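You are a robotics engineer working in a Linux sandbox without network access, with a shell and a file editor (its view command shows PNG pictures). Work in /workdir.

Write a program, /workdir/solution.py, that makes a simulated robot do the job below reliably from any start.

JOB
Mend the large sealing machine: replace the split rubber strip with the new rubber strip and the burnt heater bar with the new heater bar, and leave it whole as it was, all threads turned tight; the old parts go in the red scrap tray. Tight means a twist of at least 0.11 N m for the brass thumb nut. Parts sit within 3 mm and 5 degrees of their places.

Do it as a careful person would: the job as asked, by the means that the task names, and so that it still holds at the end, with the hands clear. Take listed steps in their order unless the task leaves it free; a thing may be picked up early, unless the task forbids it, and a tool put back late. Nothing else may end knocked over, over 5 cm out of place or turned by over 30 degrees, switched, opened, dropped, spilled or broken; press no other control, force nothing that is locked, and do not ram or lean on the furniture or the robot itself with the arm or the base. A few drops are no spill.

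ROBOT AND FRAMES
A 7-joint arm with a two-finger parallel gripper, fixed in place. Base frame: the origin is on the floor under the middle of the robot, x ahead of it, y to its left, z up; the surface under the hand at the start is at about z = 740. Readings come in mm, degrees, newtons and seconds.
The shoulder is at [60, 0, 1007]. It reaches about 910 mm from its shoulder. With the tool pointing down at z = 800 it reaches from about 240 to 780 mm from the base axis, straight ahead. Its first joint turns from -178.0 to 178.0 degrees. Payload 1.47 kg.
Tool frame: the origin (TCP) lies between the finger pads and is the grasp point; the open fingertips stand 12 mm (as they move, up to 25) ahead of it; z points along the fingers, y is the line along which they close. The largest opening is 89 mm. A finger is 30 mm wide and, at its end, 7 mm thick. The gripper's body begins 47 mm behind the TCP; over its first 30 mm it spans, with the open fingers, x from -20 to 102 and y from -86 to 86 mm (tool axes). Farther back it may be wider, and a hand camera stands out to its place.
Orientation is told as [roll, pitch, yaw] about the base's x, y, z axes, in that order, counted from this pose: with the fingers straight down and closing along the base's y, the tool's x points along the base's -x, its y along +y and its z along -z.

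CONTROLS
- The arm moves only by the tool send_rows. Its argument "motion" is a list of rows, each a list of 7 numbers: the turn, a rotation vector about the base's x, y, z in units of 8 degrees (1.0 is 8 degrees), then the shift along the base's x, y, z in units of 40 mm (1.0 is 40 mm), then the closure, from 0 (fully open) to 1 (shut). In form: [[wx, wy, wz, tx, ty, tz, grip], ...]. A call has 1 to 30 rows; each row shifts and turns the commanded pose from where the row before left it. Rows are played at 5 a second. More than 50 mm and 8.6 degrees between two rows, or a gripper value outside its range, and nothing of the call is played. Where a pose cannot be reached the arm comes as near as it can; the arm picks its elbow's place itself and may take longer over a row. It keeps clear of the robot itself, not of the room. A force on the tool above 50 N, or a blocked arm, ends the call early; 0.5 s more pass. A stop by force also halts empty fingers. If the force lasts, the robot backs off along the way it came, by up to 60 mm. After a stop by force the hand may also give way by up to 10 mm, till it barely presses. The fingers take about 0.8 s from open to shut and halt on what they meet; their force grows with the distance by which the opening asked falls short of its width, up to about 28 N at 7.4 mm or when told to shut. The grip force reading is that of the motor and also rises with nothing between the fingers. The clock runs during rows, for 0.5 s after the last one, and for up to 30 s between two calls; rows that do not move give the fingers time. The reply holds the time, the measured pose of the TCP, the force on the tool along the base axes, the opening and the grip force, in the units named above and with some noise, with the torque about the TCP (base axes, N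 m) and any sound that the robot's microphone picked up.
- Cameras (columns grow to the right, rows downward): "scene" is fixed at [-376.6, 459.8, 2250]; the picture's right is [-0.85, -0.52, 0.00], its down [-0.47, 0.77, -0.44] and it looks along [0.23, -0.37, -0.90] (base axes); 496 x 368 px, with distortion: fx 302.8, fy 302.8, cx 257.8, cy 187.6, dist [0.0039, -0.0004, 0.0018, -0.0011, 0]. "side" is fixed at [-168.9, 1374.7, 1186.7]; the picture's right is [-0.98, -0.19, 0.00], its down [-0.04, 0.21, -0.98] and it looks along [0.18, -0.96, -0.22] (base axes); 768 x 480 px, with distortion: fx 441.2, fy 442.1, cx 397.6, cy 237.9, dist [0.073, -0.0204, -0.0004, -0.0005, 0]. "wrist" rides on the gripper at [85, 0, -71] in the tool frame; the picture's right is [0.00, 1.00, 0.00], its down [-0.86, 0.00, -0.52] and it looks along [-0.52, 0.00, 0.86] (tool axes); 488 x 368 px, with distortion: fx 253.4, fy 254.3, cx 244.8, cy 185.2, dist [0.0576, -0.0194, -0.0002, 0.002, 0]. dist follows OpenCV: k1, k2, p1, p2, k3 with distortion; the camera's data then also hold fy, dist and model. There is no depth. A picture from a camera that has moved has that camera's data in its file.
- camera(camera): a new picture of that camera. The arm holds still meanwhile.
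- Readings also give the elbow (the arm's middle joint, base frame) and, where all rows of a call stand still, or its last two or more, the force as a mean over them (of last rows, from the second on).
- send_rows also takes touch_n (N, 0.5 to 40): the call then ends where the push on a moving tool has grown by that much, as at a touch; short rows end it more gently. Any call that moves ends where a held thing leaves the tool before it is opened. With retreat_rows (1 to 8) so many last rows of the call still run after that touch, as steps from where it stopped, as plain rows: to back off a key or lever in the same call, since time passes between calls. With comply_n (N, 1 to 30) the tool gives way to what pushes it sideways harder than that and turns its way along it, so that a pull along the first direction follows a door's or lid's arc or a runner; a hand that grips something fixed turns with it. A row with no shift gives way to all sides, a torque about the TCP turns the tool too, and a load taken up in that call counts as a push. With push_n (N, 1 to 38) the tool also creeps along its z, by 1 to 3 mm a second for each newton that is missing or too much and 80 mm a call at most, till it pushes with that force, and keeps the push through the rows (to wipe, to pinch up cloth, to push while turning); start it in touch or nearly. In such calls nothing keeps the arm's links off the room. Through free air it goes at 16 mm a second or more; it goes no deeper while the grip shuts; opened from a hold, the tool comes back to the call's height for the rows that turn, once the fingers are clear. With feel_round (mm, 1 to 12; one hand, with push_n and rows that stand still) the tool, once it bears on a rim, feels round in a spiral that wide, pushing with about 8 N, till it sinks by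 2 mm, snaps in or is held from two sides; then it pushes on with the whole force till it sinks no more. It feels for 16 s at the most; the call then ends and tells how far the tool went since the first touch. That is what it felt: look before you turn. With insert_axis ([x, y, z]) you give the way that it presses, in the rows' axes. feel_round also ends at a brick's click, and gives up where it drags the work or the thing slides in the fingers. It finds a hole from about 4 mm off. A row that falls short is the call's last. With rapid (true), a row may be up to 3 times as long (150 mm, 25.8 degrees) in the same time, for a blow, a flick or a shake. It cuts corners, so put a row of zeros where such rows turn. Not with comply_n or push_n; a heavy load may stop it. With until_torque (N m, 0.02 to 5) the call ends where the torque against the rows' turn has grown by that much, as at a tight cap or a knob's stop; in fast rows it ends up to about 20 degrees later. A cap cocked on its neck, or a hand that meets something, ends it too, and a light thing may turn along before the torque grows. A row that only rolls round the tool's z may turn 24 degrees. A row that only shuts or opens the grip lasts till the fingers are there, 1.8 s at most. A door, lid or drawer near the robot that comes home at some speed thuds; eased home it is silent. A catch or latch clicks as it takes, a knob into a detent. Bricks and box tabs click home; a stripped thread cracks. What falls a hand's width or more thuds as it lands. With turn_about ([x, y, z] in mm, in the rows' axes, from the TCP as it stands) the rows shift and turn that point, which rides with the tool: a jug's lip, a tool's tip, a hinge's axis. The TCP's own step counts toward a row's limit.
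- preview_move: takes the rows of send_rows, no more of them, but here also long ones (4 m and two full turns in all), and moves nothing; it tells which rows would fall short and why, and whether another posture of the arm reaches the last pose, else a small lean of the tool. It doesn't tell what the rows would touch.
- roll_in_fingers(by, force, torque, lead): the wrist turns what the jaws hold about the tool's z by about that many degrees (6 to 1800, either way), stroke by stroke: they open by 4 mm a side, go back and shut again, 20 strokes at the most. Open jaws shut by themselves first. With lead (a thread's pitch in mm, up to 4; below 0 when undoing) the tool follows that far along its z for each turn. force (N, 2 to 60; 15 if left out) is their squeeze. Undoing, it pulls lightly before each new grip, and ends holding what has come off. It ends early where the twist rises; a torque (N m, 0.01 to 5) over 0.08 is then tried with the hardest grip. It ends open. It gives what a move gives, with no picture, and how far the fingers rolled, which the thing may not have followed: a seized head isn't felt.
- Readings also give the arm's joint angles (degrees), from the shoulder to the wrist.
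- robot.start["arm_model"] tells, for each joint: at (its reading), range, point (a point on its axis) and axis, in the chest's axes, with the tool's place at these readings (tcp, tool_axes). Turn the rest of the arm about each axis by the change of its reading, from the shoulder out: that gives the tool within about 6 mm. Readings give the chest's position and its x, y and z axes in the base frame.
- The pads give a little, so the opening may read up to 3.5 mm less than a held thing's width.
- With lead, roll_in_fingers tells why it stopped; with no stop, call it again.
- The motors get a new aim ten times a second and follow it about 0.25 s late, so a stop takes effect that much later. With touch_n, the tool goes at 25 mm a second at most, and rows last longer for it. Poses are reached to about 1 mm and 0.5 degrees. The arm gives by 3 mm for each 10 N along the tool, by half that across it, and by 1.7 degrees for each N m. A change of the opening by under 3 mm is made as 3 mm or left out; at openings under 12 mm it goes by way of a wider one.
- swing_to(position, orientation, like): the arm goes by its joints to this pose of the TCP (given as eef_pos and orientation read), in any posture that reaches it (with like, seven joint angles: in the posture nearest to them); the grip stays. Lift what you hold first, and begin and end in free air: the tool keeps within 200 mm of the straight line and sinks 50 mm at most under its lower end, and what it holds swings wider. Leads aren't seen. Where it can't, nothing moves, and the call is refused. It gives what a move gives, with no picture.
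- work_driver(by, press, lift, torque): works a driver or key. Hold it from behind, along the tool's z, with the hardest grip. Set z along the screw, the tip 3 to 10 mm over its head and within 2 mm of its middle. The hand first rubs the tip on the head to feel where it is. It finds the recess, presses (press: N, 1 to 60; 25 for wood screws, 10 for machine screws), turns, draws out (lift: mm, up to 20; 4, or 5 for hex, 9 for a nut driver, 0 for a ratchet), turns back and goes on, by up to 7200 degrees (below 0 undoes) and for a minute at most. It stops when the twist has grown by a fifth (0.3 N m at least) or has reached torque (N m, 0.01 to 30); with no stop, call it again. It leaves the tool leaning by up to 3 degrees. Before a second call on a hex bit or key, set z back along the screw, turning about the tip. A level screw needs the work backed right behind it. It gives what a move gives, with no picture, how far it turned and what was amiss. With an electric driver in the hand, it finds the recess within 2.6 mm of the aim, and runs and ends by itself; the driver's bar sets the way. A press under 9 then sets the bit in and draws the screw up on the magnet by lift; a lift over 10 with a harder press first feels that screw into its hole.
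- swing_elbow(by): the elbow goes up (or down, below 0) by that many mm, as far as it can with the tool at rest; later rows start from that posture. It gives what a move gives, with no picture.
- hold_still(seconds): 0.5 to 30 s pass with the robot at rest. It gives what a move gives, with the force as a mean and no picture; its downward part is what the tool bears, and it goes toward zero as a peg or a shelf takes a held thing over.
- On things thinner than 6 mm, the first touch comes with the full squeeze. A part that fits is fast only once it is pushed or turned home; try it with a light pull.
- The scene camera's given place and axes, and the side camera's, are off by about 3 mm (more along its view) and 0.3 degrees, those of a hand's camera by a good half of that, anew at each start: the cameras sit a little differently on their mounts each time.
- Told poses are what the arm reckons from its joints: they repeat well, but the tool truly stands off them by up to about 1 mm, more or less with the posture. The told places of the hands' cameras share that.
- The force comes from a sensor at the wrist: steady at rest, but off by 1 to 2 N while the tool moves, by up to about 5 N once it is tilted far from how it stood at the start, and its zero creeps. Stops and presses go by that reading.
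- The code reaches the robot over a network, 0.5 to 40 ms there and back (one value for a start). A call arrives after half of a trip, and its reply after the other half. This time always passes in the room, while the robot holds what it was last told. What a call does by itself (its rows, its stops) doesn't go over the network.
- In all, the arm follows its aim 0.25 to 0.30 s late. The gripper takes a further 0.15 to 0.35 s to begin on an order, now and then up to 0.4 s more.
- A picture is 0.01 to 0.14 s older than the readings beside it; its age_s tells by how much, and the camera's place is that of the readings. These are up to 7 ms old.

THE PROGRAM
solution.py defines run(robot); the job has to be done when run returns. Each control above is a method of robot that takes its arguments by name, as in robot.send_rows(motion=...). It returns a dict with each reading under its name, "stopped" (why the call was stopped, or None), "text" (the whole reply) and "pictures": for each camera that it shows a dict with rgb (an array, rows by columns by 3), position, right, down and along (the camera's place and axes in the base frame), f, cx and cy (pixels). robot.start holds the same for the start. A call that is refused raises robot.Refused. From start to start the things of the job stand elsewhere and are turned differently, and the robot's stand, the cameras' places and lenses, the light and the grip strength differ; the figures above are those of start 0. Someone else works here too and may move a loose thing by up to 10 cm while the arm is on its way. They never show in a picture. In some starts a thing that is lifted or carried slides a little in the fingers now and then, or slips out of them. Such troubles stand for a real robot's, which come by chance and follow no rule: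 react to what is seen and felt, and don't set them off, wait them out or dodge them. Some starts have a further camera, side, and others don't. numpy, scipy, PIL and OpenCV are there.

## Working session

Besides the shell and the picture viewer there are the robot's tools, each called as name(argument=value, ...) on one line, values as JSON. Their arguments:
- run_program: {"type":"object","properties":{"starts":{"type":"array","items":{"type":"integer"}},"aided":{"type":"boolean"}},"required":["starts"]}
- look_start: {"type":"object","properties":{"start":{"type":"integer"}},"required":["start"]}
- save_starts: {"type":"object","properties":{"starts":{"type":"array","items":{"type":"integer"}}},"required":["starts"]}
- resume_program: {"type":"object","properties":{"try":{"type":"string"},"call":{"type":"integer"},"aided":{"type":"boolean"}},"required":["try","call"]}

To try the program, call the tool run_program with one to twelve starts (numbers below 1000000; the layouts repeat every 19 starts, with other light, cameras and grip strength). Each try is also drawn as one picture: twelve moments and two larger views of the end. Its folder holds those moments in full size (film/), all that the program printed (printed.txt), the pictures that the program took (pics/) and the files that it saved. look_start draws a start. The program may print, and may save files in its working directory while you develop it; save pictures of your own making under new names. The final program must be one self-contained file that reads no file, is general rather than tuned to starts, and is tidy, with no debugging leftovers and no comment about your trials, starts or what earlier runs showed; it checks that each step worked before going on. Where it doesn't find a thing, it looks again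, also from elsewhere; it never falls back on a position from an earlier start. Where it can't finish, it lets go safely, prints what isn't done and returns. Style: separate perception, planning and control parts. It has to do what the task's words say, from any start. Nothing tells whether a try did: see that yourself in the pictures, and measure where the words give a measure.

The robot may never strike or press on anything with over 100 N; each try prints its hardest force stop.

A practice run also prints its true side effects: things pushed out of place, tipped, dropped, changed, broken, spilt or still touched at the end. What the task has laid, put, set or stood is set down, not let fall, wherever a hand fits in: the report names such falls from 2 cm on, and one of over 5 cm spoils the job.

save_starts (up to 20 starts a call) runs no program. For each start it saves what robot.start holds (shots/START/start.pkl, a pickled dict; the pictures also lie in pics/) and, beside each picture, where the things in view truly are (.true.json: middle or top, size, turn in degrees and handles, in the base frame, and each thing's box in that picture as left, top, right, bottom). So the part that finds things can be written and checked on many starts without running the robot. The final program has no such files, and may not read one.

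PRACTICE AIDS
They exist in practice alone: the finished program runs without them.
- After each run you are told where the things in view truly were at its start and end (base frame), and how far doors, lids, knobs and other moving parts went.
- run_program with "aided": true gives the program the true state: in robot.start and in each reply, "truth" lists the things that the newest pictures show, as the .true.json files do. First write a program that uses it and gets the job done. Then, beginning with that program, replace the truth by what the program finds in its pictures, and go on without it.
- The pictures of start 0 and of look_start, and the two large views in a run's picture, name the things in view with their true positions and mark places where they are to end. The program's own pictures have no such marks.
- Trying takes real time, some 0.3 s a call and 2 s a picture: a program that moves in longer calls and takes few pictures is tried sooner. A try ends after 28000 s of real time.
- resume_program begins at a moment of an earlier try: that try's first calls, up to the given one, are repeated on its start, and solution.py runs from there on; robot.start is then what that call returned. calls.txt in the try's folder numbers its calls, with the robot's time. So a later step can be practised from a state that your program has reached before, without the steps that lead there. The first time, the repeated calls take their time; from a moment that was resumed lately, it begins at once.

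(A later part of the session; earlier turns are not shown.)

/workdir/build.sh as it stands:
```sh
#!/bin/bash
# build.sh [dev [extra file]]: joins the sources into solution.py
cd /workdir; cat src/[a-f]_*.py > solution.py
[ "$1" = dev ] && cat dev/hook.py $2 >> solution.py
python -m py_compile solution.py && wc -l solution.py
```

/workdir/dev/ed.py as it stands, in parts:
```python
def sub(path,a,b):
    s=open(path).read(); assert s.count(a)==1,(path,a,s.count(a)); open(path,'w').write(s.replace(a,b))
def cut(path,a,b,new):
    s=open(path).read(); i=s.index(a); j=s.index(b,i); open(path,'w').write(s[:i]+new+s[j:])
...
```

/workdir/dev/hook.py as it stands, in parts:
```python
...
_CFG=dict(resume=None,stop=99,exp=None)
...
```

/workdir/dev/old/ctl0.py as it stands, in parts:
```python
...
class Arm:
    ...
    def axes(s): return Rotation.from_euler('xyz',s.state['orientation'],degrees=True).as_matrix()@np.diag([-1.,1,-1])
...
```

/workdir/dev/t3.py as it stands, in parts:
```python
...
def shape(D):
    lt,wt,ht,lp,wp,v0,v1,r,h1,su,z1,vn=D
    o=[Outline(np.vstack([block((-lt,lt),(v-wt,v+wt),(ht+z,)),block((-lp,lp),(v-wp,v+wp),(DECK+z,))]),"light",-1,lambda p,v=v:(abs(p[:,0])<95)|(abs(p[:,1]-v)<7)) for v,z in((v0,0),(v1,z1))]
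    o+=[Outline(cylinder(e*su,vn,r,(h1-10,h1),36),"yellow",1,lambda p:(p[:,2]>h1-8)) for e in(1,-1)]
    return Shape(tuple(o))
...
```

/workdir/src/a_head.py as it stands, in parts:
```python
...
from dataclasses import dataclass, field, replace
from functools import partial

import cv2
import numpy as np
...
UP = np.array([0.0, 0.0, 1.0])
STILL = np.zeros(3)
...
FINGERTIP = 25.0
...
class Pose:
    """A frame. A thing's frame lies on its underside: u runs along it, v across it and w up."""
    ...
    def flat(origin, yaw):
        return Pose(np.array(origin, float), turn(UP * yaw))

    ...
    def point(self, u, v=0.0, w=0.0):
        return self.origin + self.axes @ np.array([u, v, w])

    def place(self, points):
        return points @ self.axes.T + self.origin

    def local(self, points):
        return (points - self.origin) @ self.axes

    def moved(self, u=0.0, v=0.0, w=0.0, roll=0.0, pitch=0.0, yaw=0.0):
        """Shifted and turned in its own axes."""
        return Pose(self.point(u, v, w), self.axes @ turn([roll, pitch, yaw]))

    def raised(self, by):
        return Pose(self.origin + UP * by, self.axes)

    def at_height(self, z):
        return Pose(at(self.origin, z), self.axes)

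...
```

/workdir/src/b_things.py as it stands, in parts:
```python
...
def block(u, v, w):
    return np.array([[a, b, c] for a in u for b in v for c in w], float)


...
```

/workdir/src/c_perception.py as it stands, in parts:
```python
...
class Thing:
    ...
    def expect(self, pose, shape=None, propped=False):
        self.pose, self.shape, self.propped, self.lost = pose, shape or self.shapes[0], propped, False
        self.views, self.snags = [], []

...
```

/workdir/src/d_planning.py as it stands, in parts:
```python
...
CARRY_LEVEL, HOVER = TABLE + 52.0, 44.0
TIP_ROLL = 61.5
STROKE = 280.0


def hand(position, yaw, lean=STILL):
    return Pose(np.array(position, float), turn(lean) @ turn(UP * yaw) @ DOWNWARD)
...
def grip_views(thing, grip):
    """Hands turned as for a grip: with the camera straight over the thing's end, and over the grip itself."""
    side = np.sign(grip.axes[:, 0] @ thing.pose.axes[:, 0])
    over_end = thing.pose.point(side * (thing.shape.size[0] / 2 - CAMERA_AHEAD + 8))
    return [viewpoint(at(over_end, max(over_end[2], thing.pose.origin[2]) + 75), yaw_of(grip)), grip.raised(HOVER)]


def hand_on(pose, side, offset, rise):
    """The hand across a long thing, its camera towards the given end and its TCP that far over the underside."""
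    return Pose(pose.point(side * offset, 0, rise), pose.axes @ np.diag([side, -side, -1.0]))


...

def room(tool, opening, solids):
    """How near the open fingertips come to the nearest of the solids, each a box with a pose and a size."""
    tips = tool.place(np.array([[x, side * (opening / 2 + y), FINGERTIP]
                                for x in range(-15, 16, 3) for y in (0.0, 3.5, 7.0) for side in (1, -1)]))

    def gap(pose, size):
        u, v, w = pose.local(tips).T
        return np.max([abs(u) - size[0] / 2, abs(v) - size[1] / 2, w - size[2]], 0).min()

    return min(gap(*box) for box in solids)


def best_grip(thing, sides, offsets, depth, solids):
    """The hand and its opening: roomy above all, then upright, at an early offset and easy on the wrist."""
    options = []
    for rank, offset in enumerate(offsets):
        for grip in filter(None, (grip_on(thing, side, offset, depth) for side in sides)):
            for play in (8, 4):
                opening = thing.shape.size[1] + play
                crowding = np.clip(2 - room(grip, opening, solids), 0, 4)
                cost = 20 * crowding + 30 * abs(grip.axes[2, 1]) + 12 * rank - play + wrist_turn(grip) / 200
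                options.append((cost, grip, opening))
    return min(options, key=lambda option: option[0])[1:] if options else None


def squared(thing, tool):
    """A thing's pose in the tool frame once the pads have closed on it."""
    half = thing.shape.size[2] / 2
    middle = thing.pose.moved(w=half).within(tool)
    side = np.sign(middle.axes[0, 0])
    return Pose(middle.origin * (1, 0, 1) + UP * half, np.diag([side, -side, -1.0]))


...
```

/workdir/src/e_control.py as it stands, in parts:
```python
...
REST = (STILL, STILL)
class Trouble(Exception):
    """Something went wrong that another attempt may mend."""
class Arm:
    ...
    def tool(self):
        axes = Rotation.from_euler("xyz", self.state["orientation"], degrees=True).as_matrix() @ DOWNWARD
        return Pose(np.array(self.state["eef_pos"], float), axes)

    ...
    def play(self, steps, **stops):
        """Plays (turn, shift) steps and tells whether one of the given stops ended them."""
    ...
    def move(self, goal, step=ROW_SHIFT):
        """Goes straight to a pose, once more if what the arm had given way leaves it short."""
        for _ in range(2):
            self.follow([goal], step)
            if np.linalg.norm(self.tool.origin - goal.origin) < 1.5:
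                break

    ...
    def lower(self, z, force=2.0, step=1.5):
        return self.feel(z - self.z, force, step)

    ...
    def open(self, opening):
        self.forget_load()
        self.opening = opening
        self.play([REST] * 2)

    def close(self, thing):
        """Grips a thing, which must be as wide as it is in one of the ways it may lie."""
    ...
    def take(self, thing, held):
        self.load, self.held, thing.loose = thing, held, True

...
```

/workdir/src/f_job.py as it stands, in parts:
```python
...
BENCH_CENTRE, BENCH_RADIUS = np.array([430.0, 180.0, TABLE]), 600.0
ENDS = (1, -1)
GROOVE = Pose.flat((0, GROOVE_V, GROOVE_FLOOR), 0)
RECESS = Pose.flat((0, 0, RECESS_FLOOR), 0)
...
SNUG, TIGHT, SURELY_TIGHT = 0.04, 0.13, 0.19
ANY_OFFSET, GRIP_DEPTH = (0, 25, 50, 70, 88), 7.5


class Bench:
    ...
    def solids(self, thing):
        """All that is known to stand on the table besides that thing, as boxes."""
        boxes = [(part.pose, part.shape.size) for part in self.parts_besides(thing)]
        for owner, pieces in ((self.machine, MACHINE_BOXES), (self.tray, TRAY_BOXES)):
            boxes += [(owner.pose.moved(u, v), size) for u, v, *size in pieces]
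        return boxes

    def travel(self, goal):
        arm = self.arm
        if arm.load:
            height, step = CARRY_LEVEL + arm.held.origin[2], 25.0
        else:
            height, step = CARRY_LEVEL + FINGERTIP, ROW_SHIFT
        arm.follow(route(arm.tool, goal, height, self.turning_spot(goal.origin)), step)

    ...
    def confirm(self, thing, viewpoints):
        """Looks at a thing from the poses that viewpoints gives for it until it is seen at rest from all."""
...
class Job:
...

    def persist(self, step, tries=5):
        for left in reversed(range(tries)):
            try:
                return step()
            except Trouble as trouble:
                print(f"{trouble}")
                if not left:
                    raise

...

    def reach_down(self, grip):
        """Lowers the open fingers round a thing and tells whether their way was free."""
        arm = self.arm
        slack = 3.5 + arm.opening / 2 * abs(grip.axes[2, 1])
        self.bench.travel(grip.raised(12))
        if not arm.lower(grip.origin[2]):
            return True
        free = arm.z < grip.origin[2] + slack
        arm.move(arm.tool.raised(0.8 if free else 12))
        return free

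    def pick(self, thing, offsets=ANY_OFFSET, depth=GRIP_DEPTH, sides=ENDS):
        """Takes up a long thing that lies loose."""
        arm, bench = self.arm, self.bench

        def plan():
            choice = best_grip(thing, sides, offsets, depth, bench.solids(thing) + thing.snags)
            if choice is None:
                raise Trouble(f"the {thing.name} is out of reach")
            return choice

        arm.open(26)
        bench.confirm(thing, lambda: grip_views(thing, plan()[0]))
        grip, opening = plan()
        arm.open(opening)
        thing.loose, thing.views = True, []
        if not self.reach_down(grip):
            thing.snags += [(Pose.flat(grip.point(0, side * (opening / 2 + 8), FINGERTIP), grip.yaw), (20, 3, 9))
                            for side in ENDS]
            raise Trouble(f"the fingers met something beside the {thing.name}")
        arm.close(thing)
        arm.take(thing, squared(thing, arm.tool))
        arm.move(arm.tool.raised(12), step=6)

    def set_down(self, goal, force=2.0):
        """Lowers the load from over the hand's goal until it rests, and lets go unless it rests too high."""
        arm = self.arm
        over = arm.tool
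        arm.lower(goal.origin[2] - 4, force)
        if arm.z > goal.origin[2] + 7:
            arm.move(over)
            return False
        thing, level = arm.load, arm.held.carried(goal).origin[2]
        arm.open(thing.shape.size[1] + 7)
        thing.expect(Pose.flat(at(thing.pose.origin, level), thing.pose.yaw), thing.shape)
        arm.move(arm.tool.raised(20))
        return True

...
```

```bash
cd /workdir; sed -n 330,630p src/f_job.py
```

```text
        arm, bench = self.arm, self.bench
        target = easier_way(seat.carried(bench.machine.pose), arm.held, arm.tool)
        seat = target.within(bench.machine.pose)
        bench.travel(hand_for(target, arm.held).moved(u=40).at_height(CARRY_LEVEL + arm.held.origin[2]))
        return hand_for(seat.carried(bench.machine_here(bench.look_past_load())), arm.held)

    def touch_beside(self, home, rim, force):
        """Touches the load down beside its seat, where it rests rim higher, and corrects the home's height by that."""
        arm = self.arm
        arm.move(home.moved(v=5).at_height(arm.z), step=20)
        if not arm.lower(home.origin[2] + rim + 5, step=2.5):
            arm.lower(home.origin[2] + rim - 4, force, step=0.7)
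        if abs(arm.z - rim - home.origin[2]) > 3.7:
            raise Trouble(f"the {arm.load.name} does not sit square in the fingers")
        return home.at_height(arm.z - rim)

    def feel_into(self, seat, rim, sink, force):
        """Tries the load on its seat and round about, until it sinks that far below the seat's rim."""
        arm = self.arm
        marks = arm.held.place(np.array([[STUD_U, 0, 0], [-STUD_U, 0, 0]]))
        for attempt, offset in enumerate(dither(0.6, 12)):
            if attempt % 6 == 0:
                home = self.touch_beside(self.sight(seat), rim, force)
            arm.move(arm.tool.at_height(home.origin[2] + rim + 5), step=4)
            arm.settle(home.moved(*offset).raised(rim + 3), marks, 0.4)
            arm.lower(home.origin[2] + rim - sink - 2, force, step=0.7)
            if arm.z < home.origin[2] + rim - sink:
                return home
        raise Trouble(f"the {arm.load.name} did not go into its place")

    def touch_top(self, seat, height, u):
        """Comes down on a part with the shut fingertips and tells how much too high it lies there."""
        arm, bench = self.arm, self.bench
        top = seat.carried(bench.machine.pose).moved(u, 0, height + self.deck_error)
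        side = min(ENDS, key=lambda side: abs(yaw_of(hand_on(top, side, 0, 0)) - yaw_of(arm.tool)))
        touch = hand_on(top, side, 0, tip_length(0))
        arm.move(arm.tool.at_height(max(arm.z, touch.origin[2] + 12)))
        arm.open(0)
        bench.travel(touch.raised(8))
        arm.lower(touch.origin[2] - 3)
        return arm.z - touch.origin[2]

    def scrap(self, thing, take_out, slots):
        arm, bench = self.arm, self.bench
        if not thing.loose:
            take_out()
        elif arm.load is not thing:
            bench.find(thing)
            if over_tray(bench.tray.pose, thing.pose.origin) and thing.pose.origin[2] < TABLE + 10:
                return
            self.pick(thing)
        if not any(self.lay_on_tray(partial(scrap_place, aside=slot), 4.0) for slot in slots):
            raise Trouble(f"the {thing.name} came down on something")

    # the strip

    def pry_out_strip(self):
        """Levers the strip out of its groove over a corner of the fingertips."""
        arm, strip = self.arm, self.bench.old_strip
        grip = self.reach_into_machine(GROOVE, strip, 24)
        self.deck_error = arm.z - grip.origin[2]
        arm.close(strip)
        arm.sounds = ""
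        fulcrum = grip.axes @ (-15.0, 0.0, FINGERTIP)
        for _ in range(8):
            arm.play([(grip.axes[:, 1] * 2, STILL)], turn_about=fulcrum.tolist())
            if "pop" in arm.sounds:
                break
        arm.open(24)
        self.touch_deck(grip)
        arm.move(arm.tool.raised(1))
        arm.close(strip)
        held = squared(strip, arm.tool)
        if arm.feel(12, 3.0, step=2.0):
            raise Trouble("the split strip is still fast in its groove")
        arm.take(strip, held)

    def tip_over(self, spare):
        """Gives a spare a quarter turn towards upright, across the tray's rims where the lower finger has room."""
        arm, bench, tray = self.arm, self.bench, self.bench.tray
        arm.open(26)
        bench.confirm(tray, lambda: [overview(tray.pose.origin, 150)])
        place = staging_place(tray.pose, bench.machine.pose)
        back = -tray_frame(tray.pose, bench.machine.pose)[0].axes[:, 0]
        foot, depth = spare.shape.foot, spare.shape.size[2] - 2.7
        sides = ENDS if foot == 2 else (foot * np.sign(back @ place.axes[:, 1]),)
        solids = bench.solids(spare) + spare.snags
        choice = best_grip(spare, sides, (0,), depth, solids)
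        if not choice or room(*choice, solids) < 1:
            return self.pick(spare)
        self.pick(spare, (0,), depth, sides)
        bench.travel(hand_on(place, 1, 0, 55))
        arm.move(tipping_hand(place, back, arm.held, spare.shape.size[2]), step=15)
        arm.lower(arm.z - 18, force=1.5, step=1.0)
        arm.open(spare.shape.size[1] + 5)
        arm.move(Pose(arm.tool.origin + 18 * back, arm.tool.axes), step=2)
        arm.move(arm.tool.raised(50))
        arm.move(hand_on(place, 1, 0, 70))
        spare.expect(Pose(place.origin + 3 * back, place.axes))

    def fit_strip(self):
        arm = self.arm
        self.fetch(self.bench.new_strip)
        home = self.feel_into(GROOVE, DECK - GROOVE_FLOOR, 1.3, 2.0)
        arm.lower(home.origin[2] - 3, step=1.0)
        if not arm.press(32, until="snap"):
            arm.move(home.raised(9), step=4)
            raise Trouble("the new strip did not snap into its groove")
        arm.open(24)

    def press_strip(self):
        errors = []
        for u in (80, -80):
            error = self.touch_top(GROOVE, STRIP_SIZE[2], u)
            before = self.arm.z
            self.arm.press(10 if error < 1.2 else 25)
            errors.append(error + self.arm.z - before)
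        if max(map(abs, errors)) > 1.8:
            raise Trouble("the new strip does not lie home")

    # the bar

    def lift_out_bar(self):
        arm, bar = self.arm, self.bench.old_bar
        self.reach_into_machine(RECESS, bar, 22)
        arm.move(arm.tool.raised(2))
        arm.close(bar)
        grip = arm.tool
        arm.take(bar, squared(bar, grip))
        if arm.feel(22, 10.0, step=2.0):
            arm.lower(grip.origin[2])
            arm.open(22)
            bar.loose = False
            raise Trouble("the burnt bar jammed on its studs")

    def fit_bar(self):
        arm = self.arm
        self.fetch(self.bench.new_bar)
        home = self.feel_into(RECESS, STUD_TOP - RECESS_FLOOR, 5.0, 1.2)
        arm.lower(home.origin[2] - 2, force=4.0, step=1.0)
        arm.open(22)

    def bed_bar(self):
        """Rubs the bar's ends in turn until it has dropped off the rim of its recess."""
        errors = []
        for u in (85, -85) * 4:
            errors.append(self.touch_top(RECESS, BAR_SIZE[2], u))
            if len(errors) > 1 and max(map(abs, errors[-2:])) < 1.1:
                return
            if max(errors[-2:]) >= 1.1:
                self.arm.rub(2.2, 2.5)
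        raise Trouble("the new bar does not lie home")

    # the nuts

    def look_at_stud(self, end):
        """The stud's foot on the deck's level, as seen from over it."""
        bench = self.bench
        spot = bench.machine.pose.point(end * STUD_U, 0, 90)
        bench.travel(hand(spot, square_yaws(bench.machine.pose, spot)[0]))
        return bench.machine_here(bench.look_past_load()).moved(end * STUD_U, 0, DECK)

    def grip_nut(self, nut, yaw):
        """Takes a fresh grip on a nut that is on its stud, and tells the torque reading from before it."""
        arm, grip = self.arm, hand(nut.pose.point(0, 0, NUT_RISE), yaw)
        arm.open(NUT_OPENING)
        if span(arm.tool.origin, grip.origin) > 3 or arm.z > grip.origin[2] + 7:
            if not self.reach_down(grip):
                raise Trouble("the fingers came down on the nut")
        else:
            arm.spin(yaw - yaw_of(arm.tool))
        if np.linalg.norm(arm.tool.origin - grip.origin) > 0.6:
            arm.move(grip)
        self.free_twists.append(arm.twist)
        arm.close(nut)

    def undo_nut(self, end):
        arm, bench, nut = self.arm, self.bench, self.bench.nuts[end]
        if not nut.loose:
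            arm.open(NUT_OPENING)
            stud = self.look_at_stud(end)
            first, last = screwing_yaws(stud, stud.origin, 1)
            for _ in range(20):
                nut.expect(stud)
                self.grip_nut(nut, first)
                arm.spin(last - first, rise=NUT_PITCH * (last - first) / 360)
                if not arm.feel(5, 3.0):
                    break
            else:
                raise Trouble("the nut does not come off")
            arm.take(nut, Pose(UP * (NUT_RISE - 4.4), DOWNWARD))
        elif arm.load is not nut:
            bench.find(nut)
            self.pick_nut(nut, yaw_of(arm.tool))
        self.park_nut(end)

    def park_nut(self, end):
        arm = self.arm
        spot = self.bench.machine.pose.point(end * PARKING_U, PARKING_V, DECK)
        goal = hand(spot + UP * arm.held.origin[2], yaw_of(arm.tool))
        self.carry_nut(goal)
        if not self.set_down(goal):
            raise Trouble("the nut came down on something")

    def carry_nut(self, goal):
        """Takes the nut over a place, just clear of the studs."""
        arm = self.arm
        height = self.bench.machine.pose.origin[2] + STUD_TOP + arm.held.origin[2] + 4
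        if arm.z < height - 1 and arm.feel(height - arm.z, 5.0, step=2.0):
            raise Trouble("the nut caught on something")
        arm.follow([goal.at_height(height)], step=20)

    def pick_nut(self, nut, yaw):
        """Takes up a loose nut; two grips at right angles tell just where it is in the fingers."""
        arm, bench, rise = self.arm, self.bench, NUT_RISE - 2
        yaw = min(square_yaws(bench.machine.pose, nut.pose.origin), key=lambda square: abs(square - yaw))
        before = yaw - 90 * np.sign(yaw - mid_yaw(nut.pose.origin))
        arm.open(27)
        bench.confirm(nut, lambda: [hand(nut.pose.point(0, 0, rise + 30), before)] * 2)
        if not self.reach_down(hand(nut.pose.point(0, 0, rise), before)):
            raise Trouble("the fingers came down on the nut")
        arm.close(nut)
        tool = arm.tool
        centre = nut.pose.origin - tool.axes[:, 1] * tool.local(nut.pose.origin)[1]
        arm.open(27)
        grip = hand(centre + UP * rise, yaw)
        arm.follow([tool.raised(4), grip.raised(4), grip])
        arm.close(nut)
        arm.take(nut, Pose(arm.tool.local(centre) * (1, 0, 1), DOWNWARD))

    def start_nut(self, end):
        """Feels the nut onto its stud and turns it until the thread holds it."""
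        arm, nut = self.arm, self.bench.nuts[end]
        if arm.load:
            self.park_nut(end)
        stud = self.look_at_stud(end)
        first, last = screwing_yaws(stud, stud.origin, -1)
        self.pick_nut(nut, first)
        top = stud.origin + UP * (STUD_TOP - DECK)
        for offset in dither(0.5, 10):
            goal = hand(top + offset - hand(STILL, first).place(arm.held.origin), first)
            self.carry_nut(goal)
            arm.settle(goal.raised(2), arm.held.origin[None], 0.3)
            arm.lower(goal.origin[2] - 10, force=1.5, step=0.6)
            if arm.z < goal.origin[2] - 4:
                break
        else:
            raise Trouble("the nut did not go over its stud")
        for _ in range(3):
            arm.play([(STILL, -1.2 * UP), REST])
            arm.spin(last - first, rise=NUT_PITCH * (last - first) / 360)
            if arm.feel(4, 2.5, step=0.7):
                arm.open(NUT_OPENING)
                nut.expect(stud)
                return
            arm.spin(first - last)
            arm.lower(goal.origin[2] - 10, force=1.5, step=0.6)
        raise Trouble("the nut did not take on its thread")

    def tighten_nut(self, end):
        """Runs the nut down and turns it on in small steps until the measured twist is well over the one asked."""
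        arm, nut = self.arm, self.bench.nuts[end]
        stud, twists = nut.pose, []
        first = mid_yaw(stud.origin) + STROKE / 2
        for _ in range(16):
            nut.expect(stud)
            self.grip_nut(nut, first)
            while (angle := first - STROKE - yaw_of(arm.tool)) < -10:
                if not twists and not arm.spin(angle, rise=NUT_PITCH * angle / 360, until_torque=0.06):
                    break
                arm.spin(-8)
                twists.append(arm.twist - np.median(self.free_twists[-6:]))
                if len(twists) >= 3 and np.median(twists[-5:]) < SNUG:
                    twists = []
                elif is_tight(twists):
                    arm.open(NUT_OPENING)
                    if abs(self.touch_top(RECESS, NUT_TOP - RECESS_FLOOR, end * STUD_U)) > 1.8:
                        raise Trouble("the nut is not down on the bar")
                    print(f"A nut is tight, at {np.median(twists[-5:]):.2f} N m.")
                    return
        raise Trouble("the nut does not get tight")


def is_tight(twists):
    """Judges by medians, as the readings chatter once the pads begin to slip on the knurl."""
    return (len(twists) >= 5 and np.median(twists[-5:]) > SURELY_TIGHT
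            or len(twists) >= 14 and np.median(twists[-10:]) > TIGHT)


def run(robot):
    job = Job(robot)
    steps = job.steps()
    try:
        while steps:
            job.persist(steps[0][1])
            steps.pop(0)
    except (Trouble, robot.Refused) as reason:
        print(f"Gave up, as {reason}. Not done: {'; '.join(name for name, _ in steps)}.")
    job.withdraw()
```

```bash
cd /workdir; cat dev/hook.py dev/drop.py dev/ed.py dev/P.py; ls runs | tail -8; ls runs/026_start0
```

```text
# ================= DEV HOOK (not part of the final program)
import pickle as _pk, os as _os, traceback as _tb, builtins as _b
_L=open('log.txt','w'); _T={}; _cnt=[0]; _nv=[0]; _dep=[0]
def _log(*a): _b.print(*a,file=_L); _L.flush()
def print(*a): _b.print(*a); _log('PRINT',*a)
def _f(v,n=1): return ' '.join(f'{x:.{n}f}' for x in np.ravel(v))
def _upd(r):
    n={}
    for t in r.get('truth',[]):
        if 'yaw' in t: n.setdefault(t['name'],[]).append(t)
    _T.update(n)
_NAMES={'new strip':'new rubber strip','split strip':'split rubber strip','new heater bar':'new heater bar','burnt heater bar':'burnt heater bar','thumb nut':'brass thumb nut','scrap tray':'red scrap tray','machine':'large vacuum sealer'}
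def _true(thing,p):
    ts=_T.get(_NAMES[thing.name],[])
    if not ts: return ''
    t=min(ts,key=lambda t:span(t['centre'],p)); return f"TRUE {_f(t['centre'],0)} y{t['yaw']:g} t{t['tilt']} {_f(t['foot_top_z'],0)}"
class _R:
    def __init__(s,r): s.r=r; s.start=r.start; s.Refused=r.Refused; _upd(r.start); s.arm=None
    def _show(s,l,tag):
        _cnt[0]+=1; _upd(l)
        ex={k:v for k,v in l.items() if k not in('clock','eef_pos','orientation','wrist_force','ft_torque','width','grip_force','joint angles','stopped','text','pictures','elbow','chest position','chest axes','truth','arm_model',"joints allow a turn about the tool's z of",'mean force') and not k.startswith('stopped')}
        a=s.arm; tr=_true(a.load,l['eef_pos']) if a and a.load else ''
        _log(' '*_dep[0]+f". #{_cnt[0]} {tag} t{l['clock']:.0f} p {_f(l['eef_pos'])} o {_f(l['orientation'])} F {_f(l['wrist_force'])} T {_f(l['ft_torque'],2)} w {l['width']} q7 {l['joint angles'][6]:.0f}",(l['stopped'] or '')[:45],ex or '',tr)
        return l
    def send_rows(s,motion,**k):
        m=np.array(motion); return s._show(s.r.send_rows(motion=motion,**k),f"{len(m)}r d[{_f(m[:,3:6].sum(0)*40)}]"+''.join(f' {a[:5]}' for a in k))
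    def swing_to(s,**k): return s._show(s.r.swing_to(**k),'swing')
    def camera(s,**k):
        r=s.r.camera(**k); _cnt[0]+=1; _upd(r); return r
def _wrap(cls,name,post=None):
    f=getattr(cls,name)
    def g(self,*a,**k):
        _log(' '*_dep[0]+'>',name,*[x.name if isinstance(x,Thing) else x for x in a if isinstance(x,(Thing,int,float))]); _dep[0]+=1
        try: r=f(self,*a,**k)
        finally: _dep[0]-=1
        if post: _log(' '*_dep[0]+'<',name,post(self,r,*a))
        return r
    setattr(cls,name,g)
for _n in [n for n in vars(Job) if not n.startswith('_') and n not in('steps','persist','grip_nut','reach_down','touch_deck','touch_top')]: _wrap(Job,_n)
_wrap(Job,'touch_top',lambda s,r,*a:f'{r:.2f}')
for _n in('discover','find','refind_machine'): _wrap(Bench,_n)
_wrap(Bench,'find_machine',lambda s,r,*a:f"mount {_f(s.arm.mount,2)} {_f(s.machine.pose.origin) if s.machine.pose else None}")
_wrap(Bench,'machine_here',lambda s,r,*a:f"local {_f(r.within(s.machine.pose).origin,2)} {r.within(s.machine.pose).yaw:.2f}")
_ps=lambda s:f"{s.name} {_f(s.pose.origin)} y{s.pose.yaw:.1f} p{-np.degrees(s.pose.axes[2,0]):.1f} foot {s.shape.foot} {_true(s,s.pose.origin)}" if s.pose else 'none'
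_wrap(Thing,'spot',lambda s,r,*a:f"{r} "+_ps(s)); _wrap(Thing,'follow',lambda s,r,*a:f"{r:.1f} "+_ps(s))
_fit=fit
def fit(shape,views,guess,doubt,*a,**k):
    r=_fit(shape,views,guess,doubt,*a,**k); x=''
    _log(' '*_dep[0]+f"  fit v{views[-1].n} n{len(views)} foot{shape.foot} {r.along:.2f} {r.across:.2f} m{r.misfit:.2f} z{r.pose.origin[2]:.1f}",x); return r
_look=Arm.look
def _lk(self):
    v=_look(self); _nv[0]+=1; v.n=_nv[0]; _os.makedirs('v',exist_ok=True)
    cv2.imwrite(f'v/{v.n:03d}.png',v.picture['rgb'][:,:,::-1])
    _pk.dump(dict(cam={k:x for k,x in v.picture.items() if k!='rgb'},pos=v.tool.origin,R=v.tool.axes,width=self.state['width'],mount=self.mount.copy(),truth=dict(_T),call=_cnt[0]),open(f'v/{v.n:03d}.pkl','wb')); _log(' '*_dep[0]+f'  view {v.n}'); return v
Arm.look=_lk
_ai=Arm.__init__
def _init(self,robot): _ai(self,robot); robot.arm=self
Arm.__init__=_init
_run=run
def run(robot):
    try: _run(_R(robot))
    except Exception: _log(_tb.format_exc()); raise
# snapshots and resuming
import json as _js
def _things(b): return [b.machine,b.tray,b.new_strip,b.old_strip,b.new_bar,b.old_bar,b.nuts[1],b.nuts[-1]]
def _pp(p): return None if p is None else (p.origin,p.axes)
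def _up(p): return None if p is None else Pose(*p)
def _snap(job,k):
    a,b=job.arm,job.bench; T=_things(b)
    d=dict(job={n:x for n,x in vars(job).items() if n not in('arm','bench')},call=_cnt[0],opening=a.opening,mount=a.mount.copy(),load=T.index(a.load) if a.load else None,held=_pp(a.held),truth=dict(_T),
      things=[{**{n:x for n,x in vars(t).items() if n not in("shapes","shape","pose","views","snags")},'pose':_pp(t.pose),'shape':[i for i,s in enumerate(t.shapes) if s is t.shape]} for t in T])
    _pk.dump(d,open(f'state{k}.pkl','wb')); _log(f'STEP {k} at call {_cnt[0]}')
def _restore(job,run,k):
    d=_pk.load(open(f'/workdir/runs/{run}/state{k}.pkl','rb')); a,b=job.arm,job.bench; T=_things(b)
    vars(job).update(d['job']); _cnt[0]=d['call']; a.opening=d['opening']; a.mount[:]=d['mount']; a.load=None if d['load'] is None else T[d['load']]; a.held=_up(d['held']); _T.update(d['truth'])
    for t,x in zip(T,d['things']):
        vars(t).update(x); t.pose=_up(x['pose']); t.shape=t.shapes[x['shape'][0]] if x['shape'] else None
_CFG=dict(resume=None,stop=99,exp=None)
_steps=Job.steps
def _st(self):
    S=_steps(self); k0=0
    if _CFG['resume']: _restore(self,*_CFG['resume']); k0=_CFG['resume'][1]
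    if _CFG['exp']: return [('experiment',lambda:_CFG['exp'](self))]
    seen=set()
    def mk(k,f):
        def g():
            if k not in seen: seen.add(k); _snap(self,k)
            return f()
        return g
    return [(n,mk(k,f)) for k,(n,f) in enumerate(S) if k0<=k<_CFG['stop']]
Job.steps=_st
# injected drops (development only)
import random as _rd
_DROP=dict(left={},rng=None)
_follow=Arm.follow
def _fl(self,way,step=ROW_SHIFT,**k):
    D=_DROP
    if D['rng'] is None: D['rng']=_rd.Random(int(self.robot.start['eef_pos'][0]*10)+D.get('seed',0))
    if self.load and D['left'].get(self.load.name,0)>0 and len(way)>2 and D['rng'].random()<D.get('p',0.75):
        D['left'][self.load.name]-=1
        i=D['rng'].randrange(1,len(way)-1); t=D['rng'].random(); a,b=way[i-1],way[i]
        mid=hand(a.origin+t*(b.origin-a.origin),yaw_of(a)+t*(yaw_of(b)-yaw_of(a)))
        _follow(self,way[:i]+[mid],step)
        th=self.load; roll=D['rng'].choice(D.get('rolls',(0,0,35,-35)))
        if roll:
            m=self.held.carried(self.tool); R=turn(m.axes[:,0]*roll); _follow(self,[Pose(m.origin+R@(self.tool.origin-m.origin)+UP*5,R@self.tool.axes)],step)
        self.forget_load(); self.opening=th.shape.size[1]+6; self.play([REST]*2)
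        _follow(self,[hand(self.tool.origin+UP*20,yaw_of(self.tool))]); th.lost=True
        _log('DROP',th.name,roll,_f(th.pose.origin),_true(th,th.pose.origin))
        raise Trouble(f'the {th.name} was dropped on purpose')
    return _follow(self,way,step,**k)
Arm.follow=_fl
_persist=Job.persist
Job.persist=lambda self,step:_persist(self,step,9)
def sub(path,a,b):
    s=open(path).read(); assert s.count(a)==1,(path,a,s.count(a)); open(path,'w').write(s.replace(a,b))
def cut(path,a,b,new):
    s=open(path).read(); i=s.index(a); j=s.index(b,i); open(path,'w').write(s[:i]+new+s[j:])
A,D,F,C,B,P,H='src/a_head.py','src/d_planning.py','src/f_job.py','src/e_control.py','src/b_things.py','src/c_perception.py','dev/hook.py'
import sys,glob,pickle; sys.path.insert(0,'/workdir/dev')
exec(''.join(open(f).read() for f in sorted(glob.glob('/workdir/src/[a-f]_*.py'))))
from ds import load,runs
def mk(e,mount): return View(e['pic'],Pose(e['pos'],e['R']),e['width'],mount)
def lv(run,n,mount=None):
    d=pickle.load(open(f'/workdir/runs/{run}/v/{n:03d}.pkl','rb')); p=dict(d['cam'],rgb=cv2.imread(f'/workdir/runs/{run}/v/{n:03d}.png')[:,:,::-1].copy())
    v=View(p,Pose(d['pos'],d['R']),d['width'],d['mount'] if mount is None else mount); v.truth=d['truth']; v.n=n; return v
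def draw(v,F=(),sc=2):
    im=(255*(v.rgb[:,:,::-1]/255)**.7).astype(np.uint8).copy(); im[v.clear==0]=im[v.clear==0]//2+np.uint8([60,0,0])
    im=cv2.resize(im,None,fx=sc,fy=sc,interpolation=cv2.INTER_CUBIC)
    for f in (F if isinstance(F,(list,tuple)) else [F]):
        for o in f.shape.outlines:
            e=find_edges(v,o,f.pose,2.0)
            if not e: continue
            q=v.project(f.pose.place(e.points)); m=e.misses(f.pose)
            for p,ok,d in zip(q,e.found,m): cv2.circle(im,tuple(int(x) for x in((p+.5)*sc-.5).round()),1 if sc>2 else 0,(0,255,0) if ok and abs(d)<.5 else (0,255,255) if ok and abs(d)<1 else (0,0,255),-1)
    return im
def sheet(ims,cols,out='/workdir/dev/a.png'):
    ims=list(ims)
    while len(ims)%cols: ims.append(np.zeros_like(ims[0]))
    cv2.imwrite(out,np.vstack([np.hstack(ims[i:i+cols]) for i in range(0,len(ims),cols)]))
np.set_printoptions(precision=2,suppress=True,linewidth=200)
024_start2
024_start3
024_start5
025_start2
026_start0
026_start16
026_start4
026_start9
calls.txt
film
film.png
log.txt
pics
printed.txt
solution.py
state0.pkl
state1.pkl
state2.pkl
v
```

```bash
cd /workdir; for s in 0 4 9 16; do echo "== $s"; cat runs/026_start$s/printed.txt | head -40; grep -n "DROP\|STEP" runs/026_start$s/log.txt; done
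```

```text
== 0
the split strip was dropped on purpose
the split strip was dropped on purpose
the new strip was dropped on purpose
the fingers met something beside the new strip
the fingers met something beside the new strip
the fingers met something beside the new strip
the arm was stopped: stopped in row 2: the force on the tool passed its limit at 51 N (the readings are from after the stop); the commanded pose is now the measured one
the fingers met something beside the new strip
the fingers met something beside the new strip
the arm was stopped: stopped in row 2: the force on the tool passed its limit at 54 N (the readings are from after the stop); the commanded pose is now the measured one
the fingers met something beside the new strip
Gave up, as the fingers met something beside the new strip. Not done: put in the new strip; press the new strip home.
1:STEP 0 at call 0
58:STEP 1 at call 38
86:DROP split strip -35 605.7 21.1 796.8 TRUE 597 25 768 y-107 t90 762 775
249:DROP split strip 0 600.6 22.6 791.6 TRUE 601 24 767 y-107 t90 762 773
304:STEP 2 at call 114
374:DROP new strip -35 631.7 275.5 797.2 TRUE 631 276 745 y-89 t90 740 751
== 4
the split strip was dropped on purpose
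the split strip was dropped on purpose
the new strip was dropped on purpose
the fingers met something beside the new strip
1:STEP 0 at call 0
58:STEP 1 at call 38
85:DROP split strip -35 530.1 -62.5 797.5 TRUE 529 -63 763 y-146 t15 744 782
137:DROP split strip -35 571.8 -40.3 797.2 TRUE 577 -47 766 y-131 t12 744 787
193:STEP 2 at call 100
263:DROP new strip 0 668.8 229.0 792.8 TRUE 672 228 747 y-84 t0 740 754
507:STEP 3 at call 190
== 9
the new strip was dropped on purpose
the new strip was dropped on purpose
the new strip was dropped on purpose
1:STEP 0 at call 0
58:STEP 1 at call 38
95:STEP 2 at call 62
166:DROP new strip -35 757.7 183.2 797.5 TRUE 733 187 747 y-93 t180 740 754
503:DROP new strip 0 654.5 -154.2 791.4 TRUE 654 -153 769 y-79 t0 762 776
669:DROP new strip 0 661.4 -8.8 791.6 TRUE 661 -10 779 y-85 t9 756 801
863:STEP 3 at call 346
== 16
the split strip was dropped on purpose
the new strip was dropped on purpose
the new strip was dropped on purpose
the new strip was dropped on purpose
1:STEP 0 at call 0
58:STEP 1 at call 38
85:DROP split strip 0 563.4 3.9 792.1 TRUE 563 4 751 y-171 t0 744 758
98:STEP 2 at call 60
176:DROP new strip 0 530.0 89.8 791.6 TRUE 530 90 745 y22 t90 740 751
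268:DROP new strip -35 550.8 66.7 797.5 TRUE 550 70 802 y22 t55 793 811
358:DROP new strip 0 642.4 -39.5 791.6 TRUE 639 -39 769 y92 t155 761 778
1079:STEP 3 at call 398
```

View /workdir/runs/026_start0/film.png

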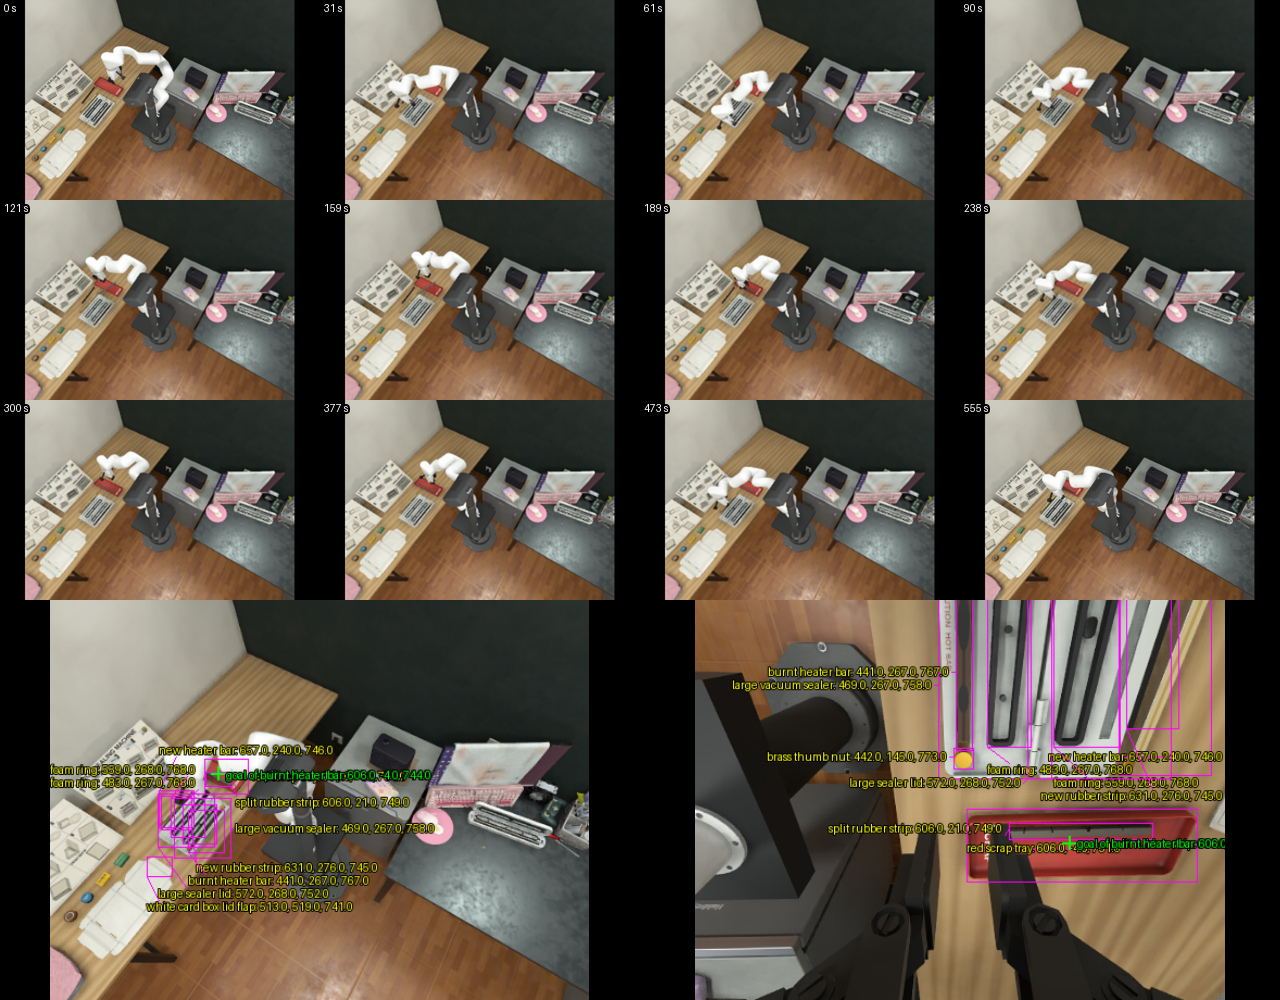

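```bash
cd /workdir; sed -n 368,440p runs/026_start0/log.txt | cut -c1-190 | grep -v "  fit"; echo; grep -n "met something" -B14 runs/026_start4/log.txt | cut -c1-190 | grep -v "  fit"
```

```text
 > feel_into 4.0 1.3 2.0
  > sight
   . #135 10r d[-89.0 94.1 39.9] t224 p 632.2 275.4 823.3 o 0.1 -0.2 -88.1 F 0.1 -0.3 -0.4 T 0.05 0.00 0.00 w 10.3 q7 -51   TRUE 632 276 799 y-88 t1 792 806
   . #136 6r d[-17.9 -0.6 -0.7] t226 p 613.7 274.9 822.8 o 35.1 0.1 -88.2 F 0.1 -0.3 -0.3 T 0.02 -0.02 0.02 w 10.3 q7 0   TRUE 627 276 803 y-88 t36 794 812
   . #137 2r d[0.0 0.0 0.0] t227 p 613.9 274.8 822.9 o 35.1 0.1 -88.2 F 0.1 -0.4 -0.1 T 0.03 -0.03 0.02 w 16.3 q7 0   
   . #138 6r d[0.0 0.0 20.0] t228 p 614.4 274.7 842.5 o 0.1 0.0 -88.1 F 0.2 -0.3 0.0 T 0.02 0.00 0.00 w 16.3 q7 -51   
DROP new strip -35 631.7 275.5 797.2 TRUE 631 276 745 y-89 t90 740 751
PRINT the new strip was dropped on purpose
> fit_strip
 > fetch new strip
  . #139 2r d[0.0 0.0 0.0] t230 p 614.4 274.7 842.4 o 0.1 0.0 -88.1 F 0.1 -0.3 -0.1 T 0.03 -0.01 0.00 w 39.6 q7 -51   
  > find new strip
   . #140 9r d[3.0 -61.6 117.6] t232 p 616.8 213.1 960.4 o 0.0 -0.2 -64.1 F 0.0 -0.2 0.0 T 0.01 -0.01 0.00 w 39.6 q7 -82   
   . #141 2r d[0.0 0.0 0.0] t233 p 616.9 213.1 960.4 o 0.0 -0.2 -64.1 F 0.0 -0.2 0.0 T 0.02 -0.02 0.00 w 39.6 q7 -82   
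     view 29
   > spot 200
   < spot True new strip 632.3 275.8 740.0 y90.7 p-0.0 foot 2 TRUE 631 276 745 y-89 t90 740 751
  . #143 9r d[16.5 -27.3 -154.4] t237 p 633.5 185.9 806.2 o -0.1 0.3 -89.4 F 0.1 -0.1 -0.1 T 0.00 0.00 0.00 w 39.6 q7 -57   
  . #144 2r d[0.0 0.0 0.0] t238 p 633.6 186.0 806.3 o 0.0 0.2 -89.3 F 0.1 -0.2 0.0 T 0.00 0.00 0.00 w 39.6 q7 -57   
    view 30
  > follow
  < follow 1.2 new strip 631.2 274.7 740.0 y90.7 p-0.0 foot -1 TRUE 631 276 745 y-89 t90 740 751
  . #146 30r d[-151.6 80.6 10.7] t245 p 482.2 266.7 816.7 o 0.0 -0.1 98.3 F 0.0 -0.3 0.0 T 0.03 -0.02 0.00 w 39.6 q7 117   
  . #147 10r d[149.3 99.2 -11.0] t247 p 631.1 365.1 805.4 o 0.0 0.0 90.5 F -0.2 -0.2 0.0 T 0.02 -0.03 -0.01 w 39.6 q7 126   
  . #148 2r d[0.0 0.0 0.0] t248 p 631.4 365.4 806.2 o 0.0 -0.1 90.5 F -0.1 -0.1 0.2 T 0.00 -0.01 0.00 w 39.6 q7 126   
    view 31
  > follow
  < follow 0.3 new strip 631.0 274.8 740.0 y90.8 p-0.0 foot -1 TRUE 631 276 745 y-89 t90 740 751
  > tip_over new strip
   . #150 2r d[0.0 0.0 0.0] t250 p 631.4 365.5 806.2 o 0.0 -0.1 90.5 F -0.2 -0.1 0.1 T 0.01 -0.03 0.00 w 25.6 q7 126   
   . #151 30r d[-65.7 -421.4 10.8] t256 p 565.7 -55.6 817.0 o -0.1 0.1 -144.7 F 0.0 0.1 0.1 T -0.01 -0.02 -0.01 w 25.6 q7 -34   
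   . #152 13r d[0.0 0.0 73.0] t259 p 565.3 -55.6 889.4 o 0.0 -0.1 -90.4 F 0.0 -0.2 0.0 T 0.01 -0.02 -0.01 w 25.6 q7 -89   
   . #153 2r d[0.0 0.0 0.0] t260 p 565.3 -55.6 889.3 o 0.0 -0.1 -90.5 F 0.0 -0.2 0.0 T 0.03 -0.02 -0.01 w 25.6 q7 -89   

404-   > follow
413-   < follow 0.5 new strip 671.4 227.6 740.0 y96.1 p-0.0 foot 0 TRUE 672 228 747 y-84 t0 740 754
414-   . #148 2r d[0.0 0.0 0.0] t274 p 671.3 227.8 815.1 o 0.0 0.1 -83.9 F -0.1 0.5 -0.3 T -0.08 -0.01 0.00 w 14.8 q7 -75   
415-   . #149 2r d[0.1 -0.2 -31.6] t275 p 671.7 227.2 784.1 o 0.1 0.1 -83.9 F 0.1 0.4 -0.4 T -0.06 0.01 0.00 w 14.3 q7 -75   
416-   . #150 10r d[0.0 0.0 -12.6] touch t277 p 672.1 227.1 776.1 o 0.0 0.1 -83.9 F 0.2 0.5 -0.5 T -0.07 0.03 0.00 w 14.3 q7 -75 stopped in row 8: the force on the tool chang  
417-   . #151 2r d[0.0 0.0 12.0] t278 p 671.9 227.0 789.0 o 0.0 0.1 -83.9 F -0.1 0.4 -0.5 T -0.05 -0.02 -0.01 w 14.3 q7 -75   
418:PRINT the fingers met something beside the new strip
```

```bash
cd /workdir; cat > /tmp/e.py <<'EOF'
exec(open('dev/ed.py').read())
cut(D,'def room(','def best_grip(','''def clearance(points, solids):
    """How near the points come to the nearest of the solids, each a box with a pose and a size."""
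    def gap(pose, size):
        u, v, w = pose.local(points).T
        return np.max([abs(u) - size[0] / 2, abs(v) - size[1] / 2, w - size[2]], 0).min()
    return min(gap(*solid) for solid in solids)


def room(tool, opening, solids):
    """The clearance of the fingertips at that opening."""
    across = [side * (opening / 2 + y) for y in (0.0, 3.5, 7.0) for side in (1, -1)]
    return clearance(tool.place(block(range(-15, 16, 3), across, (FINGERTIP,))), solids)


''')
sub(D,'def best_grip(thing, sides, offsets, depth, solids):','def best_grip(thing, solids, offsets=ANY_OFFSET, depth=GRIP_DEPTH, sides=ENDS):')
sub(D,'def squared(thing, tool):','''def best_drag(thing, solids):
    """The shut hand on a thing's top, and the shortest slide from there that leaves room for a grip."""
    length, width, _ = thing.shape.size
    body = block(np.linspace(-length / 2, length / 2, 50), (-width / 2, width / 2), (2,))
    slack = min(clearance(thing.pose.place(body), solids), 0) - 1
    touches = [touch.moved(v=aside) for aside in (0, 3, -3, 5, -5)
               for touch in filter(None, (grip_on(thing, side, 0, 0) for side in ENDS))]
    for u, v in sorted(product(range(-100, 101, 25), range(-12, 13, 6)), key=np.linalg.norm)[1:]:
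        slide = thing.pose.axes @ (u, v, 0)
        if touches and all(clearance(thing.pose.place(body) + slide * t, solids) > slack for t in (0.3, 0.6, 1)):
            choice = best_grip(replace(thing, pose=thing.pose.moved(u, v)), solids)
            if choice and room(*choice, solids) > 1.9:
                return max(touches, key=lambda touch: min(room(touch, 0, solids), 1.9)), slide
    return None


def squared(thing, tool):''')
sub(D,'STROKE = 280.0\n','STROKE = 280.0\nENDS = (1, -1)\nANY_OFFSET, GRIP_DEPTH = (0, 25, 50, 70, 88), 7.5\n')
sub(F,'ENDS = (1, -1)\n','')
sub(F,'ANY_OFFSET, GRIP_DEPTH = (0, 25, 50, 70, 88), 7.5\n','')
sub(A,'from functools import partial\n','from functools import partial\nfrom itertools import product\n')
sub(F,'best_grip(spare, sides, (0,), depth, solids)','best_grip(spare, solids, (0,), depth, sides)')
cut(F,'    def reach_down(','    def set_down(','''    def reach_down(self, grip):
        """Lowers the fingers round a thing and tells whether their way was free."""
        arm = self.arm
        slack = 3.5 + arm.opening / 2 * abs(grip.axes[2, 1])
        self.bench.travel(grip.at_height(max(grip.origin[2] + 12, CARRY_LEVEL + FINGERTIP - 10)))
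        if not (arm.lower(grip.origin[2] + 10, force=4.0, step=3.0) or arm.lower(grip.origin[2])):
            return True
        free = arm.z < grip.origin[2] + slack
        arm.move(arm.tool.raised(0.8 if free else 12))
        return free

    def drag_clear(self, thing):
        """Slides a thing that is hemmed in to where the fingers have room; tells whether there was a way."""
        arm = self.arm
        drag = best_drag(thing, self.bench.solids(thing) + thing.snags)
        if drag is None:
            return False
        touch, slide = drag
        arm.open(0)
        if self.reach_down(touch.raised(2)) and arm.lower(touch.origin[2] - 4):
            count = int(np.linalg.norm(slide) / 4) + 1
            arm.play([(STILL, -1.2 * UP)] + [(STILL, slide / count)] * count + [REST], touch_n=18.0)
        arm.move(arm.tool.raised(15))
        thing.lost = True
        return True

    def pick(self, thing, **wishes):
        """Takes up a long thing that lies loose."""
        arm, bench = self.arm, self.bench

        def plan():
            choice = best_grip(thing, bench.solids(thing) + thing.snags, **wishes)
            if choice is None:
                raise Trouble(f"the {thing.name} is out of reach")
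            return choice

        arm.open(26)
        bench.confirm(thing, lambda: grip_views(thing, plan()[0]))
        grip, opening = plan()
        thing.loose, thing.views = True, []
        if room(grip, opening, bench.solids(thing) + thing.snags) < -0.5 and self.drag_clear(thing):
            raise Trouble(f"the {thing.name} was hemmed in")
        arm.open(opening)
        if not self.reach_down(grip):
            thing.snags += [(Pose.flat(grip.point(0, side * (opening / 2 + 8), FINGERTIP), grip.yaw), (20, 3, 9))
                            for side in ENDS]
            raise Trouble(f"the fingers met something beside the {thing.name}")
        arm.close(thing)
        arm.take(thing, squared(thing, arm.tool))
        arm.move(arm.tool.raised(12), step=6)

''')
cut(F,'        solids = bench.solids(spare) + spare.snags\n','        bench.travel(hand_on(place, 1, 0, 55))','''        solids, wishes = bench.solids(spare) + spare.snags, {"offsets": (0,), "depth": depth, "sides": sides}
        choice = best_grip(spare, solids, **wishes)
        if not choice or room(*choice, solids) < 1:
            return self.pick(spare)
        self.pick(spare, **wishes)
''')
sub(F,'def persist(self, step, tries=5):','def persist(self, step, tries=8):')
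EOF
python /tmp/e.py; cat > dev/exp.py <<'EOF'
_CFG.update(resume=('026_start0',2),stop=4)
_rs=_restore
def _restore(job,run,k):
    _rs(job,run,k); s=job.bench.new_strip; s.expect(Pose.flat((631,275,790),-88)); s.lost=s.loose=True; _cnt[0]=138
EOF
./build.sh dev dev/exp.py; sed -n 136,141p runs/026_start0/calls.txt | cut -c1-150
```

```text
1709 solution.py
136 225.7 s send_rows
137 226.8 s send_rows
138 228.5 s send_rows
139 230.0 s send_rows
140 232.3 s send_rows
141 233.3 s send_rows
```

resume_program(try="026_start0", call=138, aided=true)

```text
start 0: the program ran to its end; ended at 737 s after 287 calls; force stops 0; side effects: none; picture: runs/027_start0/film.png
truly, at the start (base frame, mm): large vacuum sealer middle [469.0, 267.0, 758.0], turned -89.0 degrees; new heater bar middle [657.0, 240.0, 746.0], turned -92.0 degrees; brass thumb nut middle [440.0, 388.0, 773.0], turned -89.0 degrees; brass thumb nut middle [443.0, 144.0, 773.0], turned -89.0 degrees; foam ring middle [483.0, 267.0, 768.0], turned -89.0 degrees; foam ring middle [559.0, 268.0, 768.0], turned -89.0 degrees; new rubber strip middle [721.0, 182.0, 747.0], turned -84.0 degrees; split rubber strip middle [601.0, 268.0, 767.0], turned -89.0 degrees; burnt heater bar middle [441.0, 266.0, 767.0], turned -89.0 degrees; scrap top [605.0, -4.0, 744.0], turned -88.0 degrees; red scrap tray middle [605.0, -4.0, 751.0], turned -88.0 degrees
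truly, at the end (base frame, mm): large vacuum sealer middle [469.0, 267.0, 758.0], turned -89.0 degrees; new heater bar middle [657.0, 240.0, 746.0], turned -92.0 degrees; brass thumb nut middle [440.0, 388.0, 773.0], turned -89.0 degrees; brass thumb nut middle [443.0, 144.0, 773.0], turned -89.0 degrees; foam ring middle [483.0, 267.0, 768.0], turned -89.0 degrees; foam ring middle [559.0, 268.0, 768.0], turned -89.0 degrees; new rubber strip middle [631.0, 276.0, 745.0], turned -89.0 degrees; split rubber strip middle [606.0, 21.0, 749.0], turned -178.0 degrees; burnt heater bar middle [441.0, 266.0, 767.0], turned -89.0 degrees; scrap top [606.0, -4.0, 744.0], turned -88.0 degrees; large sealer lid middle [573.0, 268.0, 752.0], turned to 180.0 degrees (shut 0.0, open 180.0); red scrap tray middle [606.0, -4.0, 751.0], turned -88.0 degrees; white card box lid flap middle [513.0, 519.0, 741.0], turned to 0.0 degrees (shut 90.0, open 0.0)
truly, parts that move: white card box right lid wing turns from 90 (shut) to 0 (open) degrees: 0 at the start, 0 to 0 on the way, 0 at the end; large sealer lid turns from 0 (shut) to 180 (open) degrees: 180 at the start, 180 to 180 on the way, 180 at the end; white card box lid flap turns from 90 (shut) to 0 (open) degrees: 0 at the start, 0 to 0 on the way, 0 at the end; white card box lid turns from 90 (shut) to 0 (open) degrees: 0 at the start, 0 to 0 on the way, 0 at the end; white card box left lid wing turns from 90 (shut) to 0 (open) degrees: 0 at the start, 0 to 0 on the way, 0 at the end; white card box right back ear turns from 90 (shut) to 0 (open) degrees: 0 at the start, 0 to 0 on the way, 0 at the end
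the new strip was hemmed in
the new strip was hemmed in
the new strip was hemmed in
the new strip was hemmed in
the new strip was hemmed in
the new strip was hemmed in
the new strip was hemmed in
the new strip was hemmed in
Gave up, as the new strip was hemmed in. Not done: put in the new strip; press the new strip home.
```

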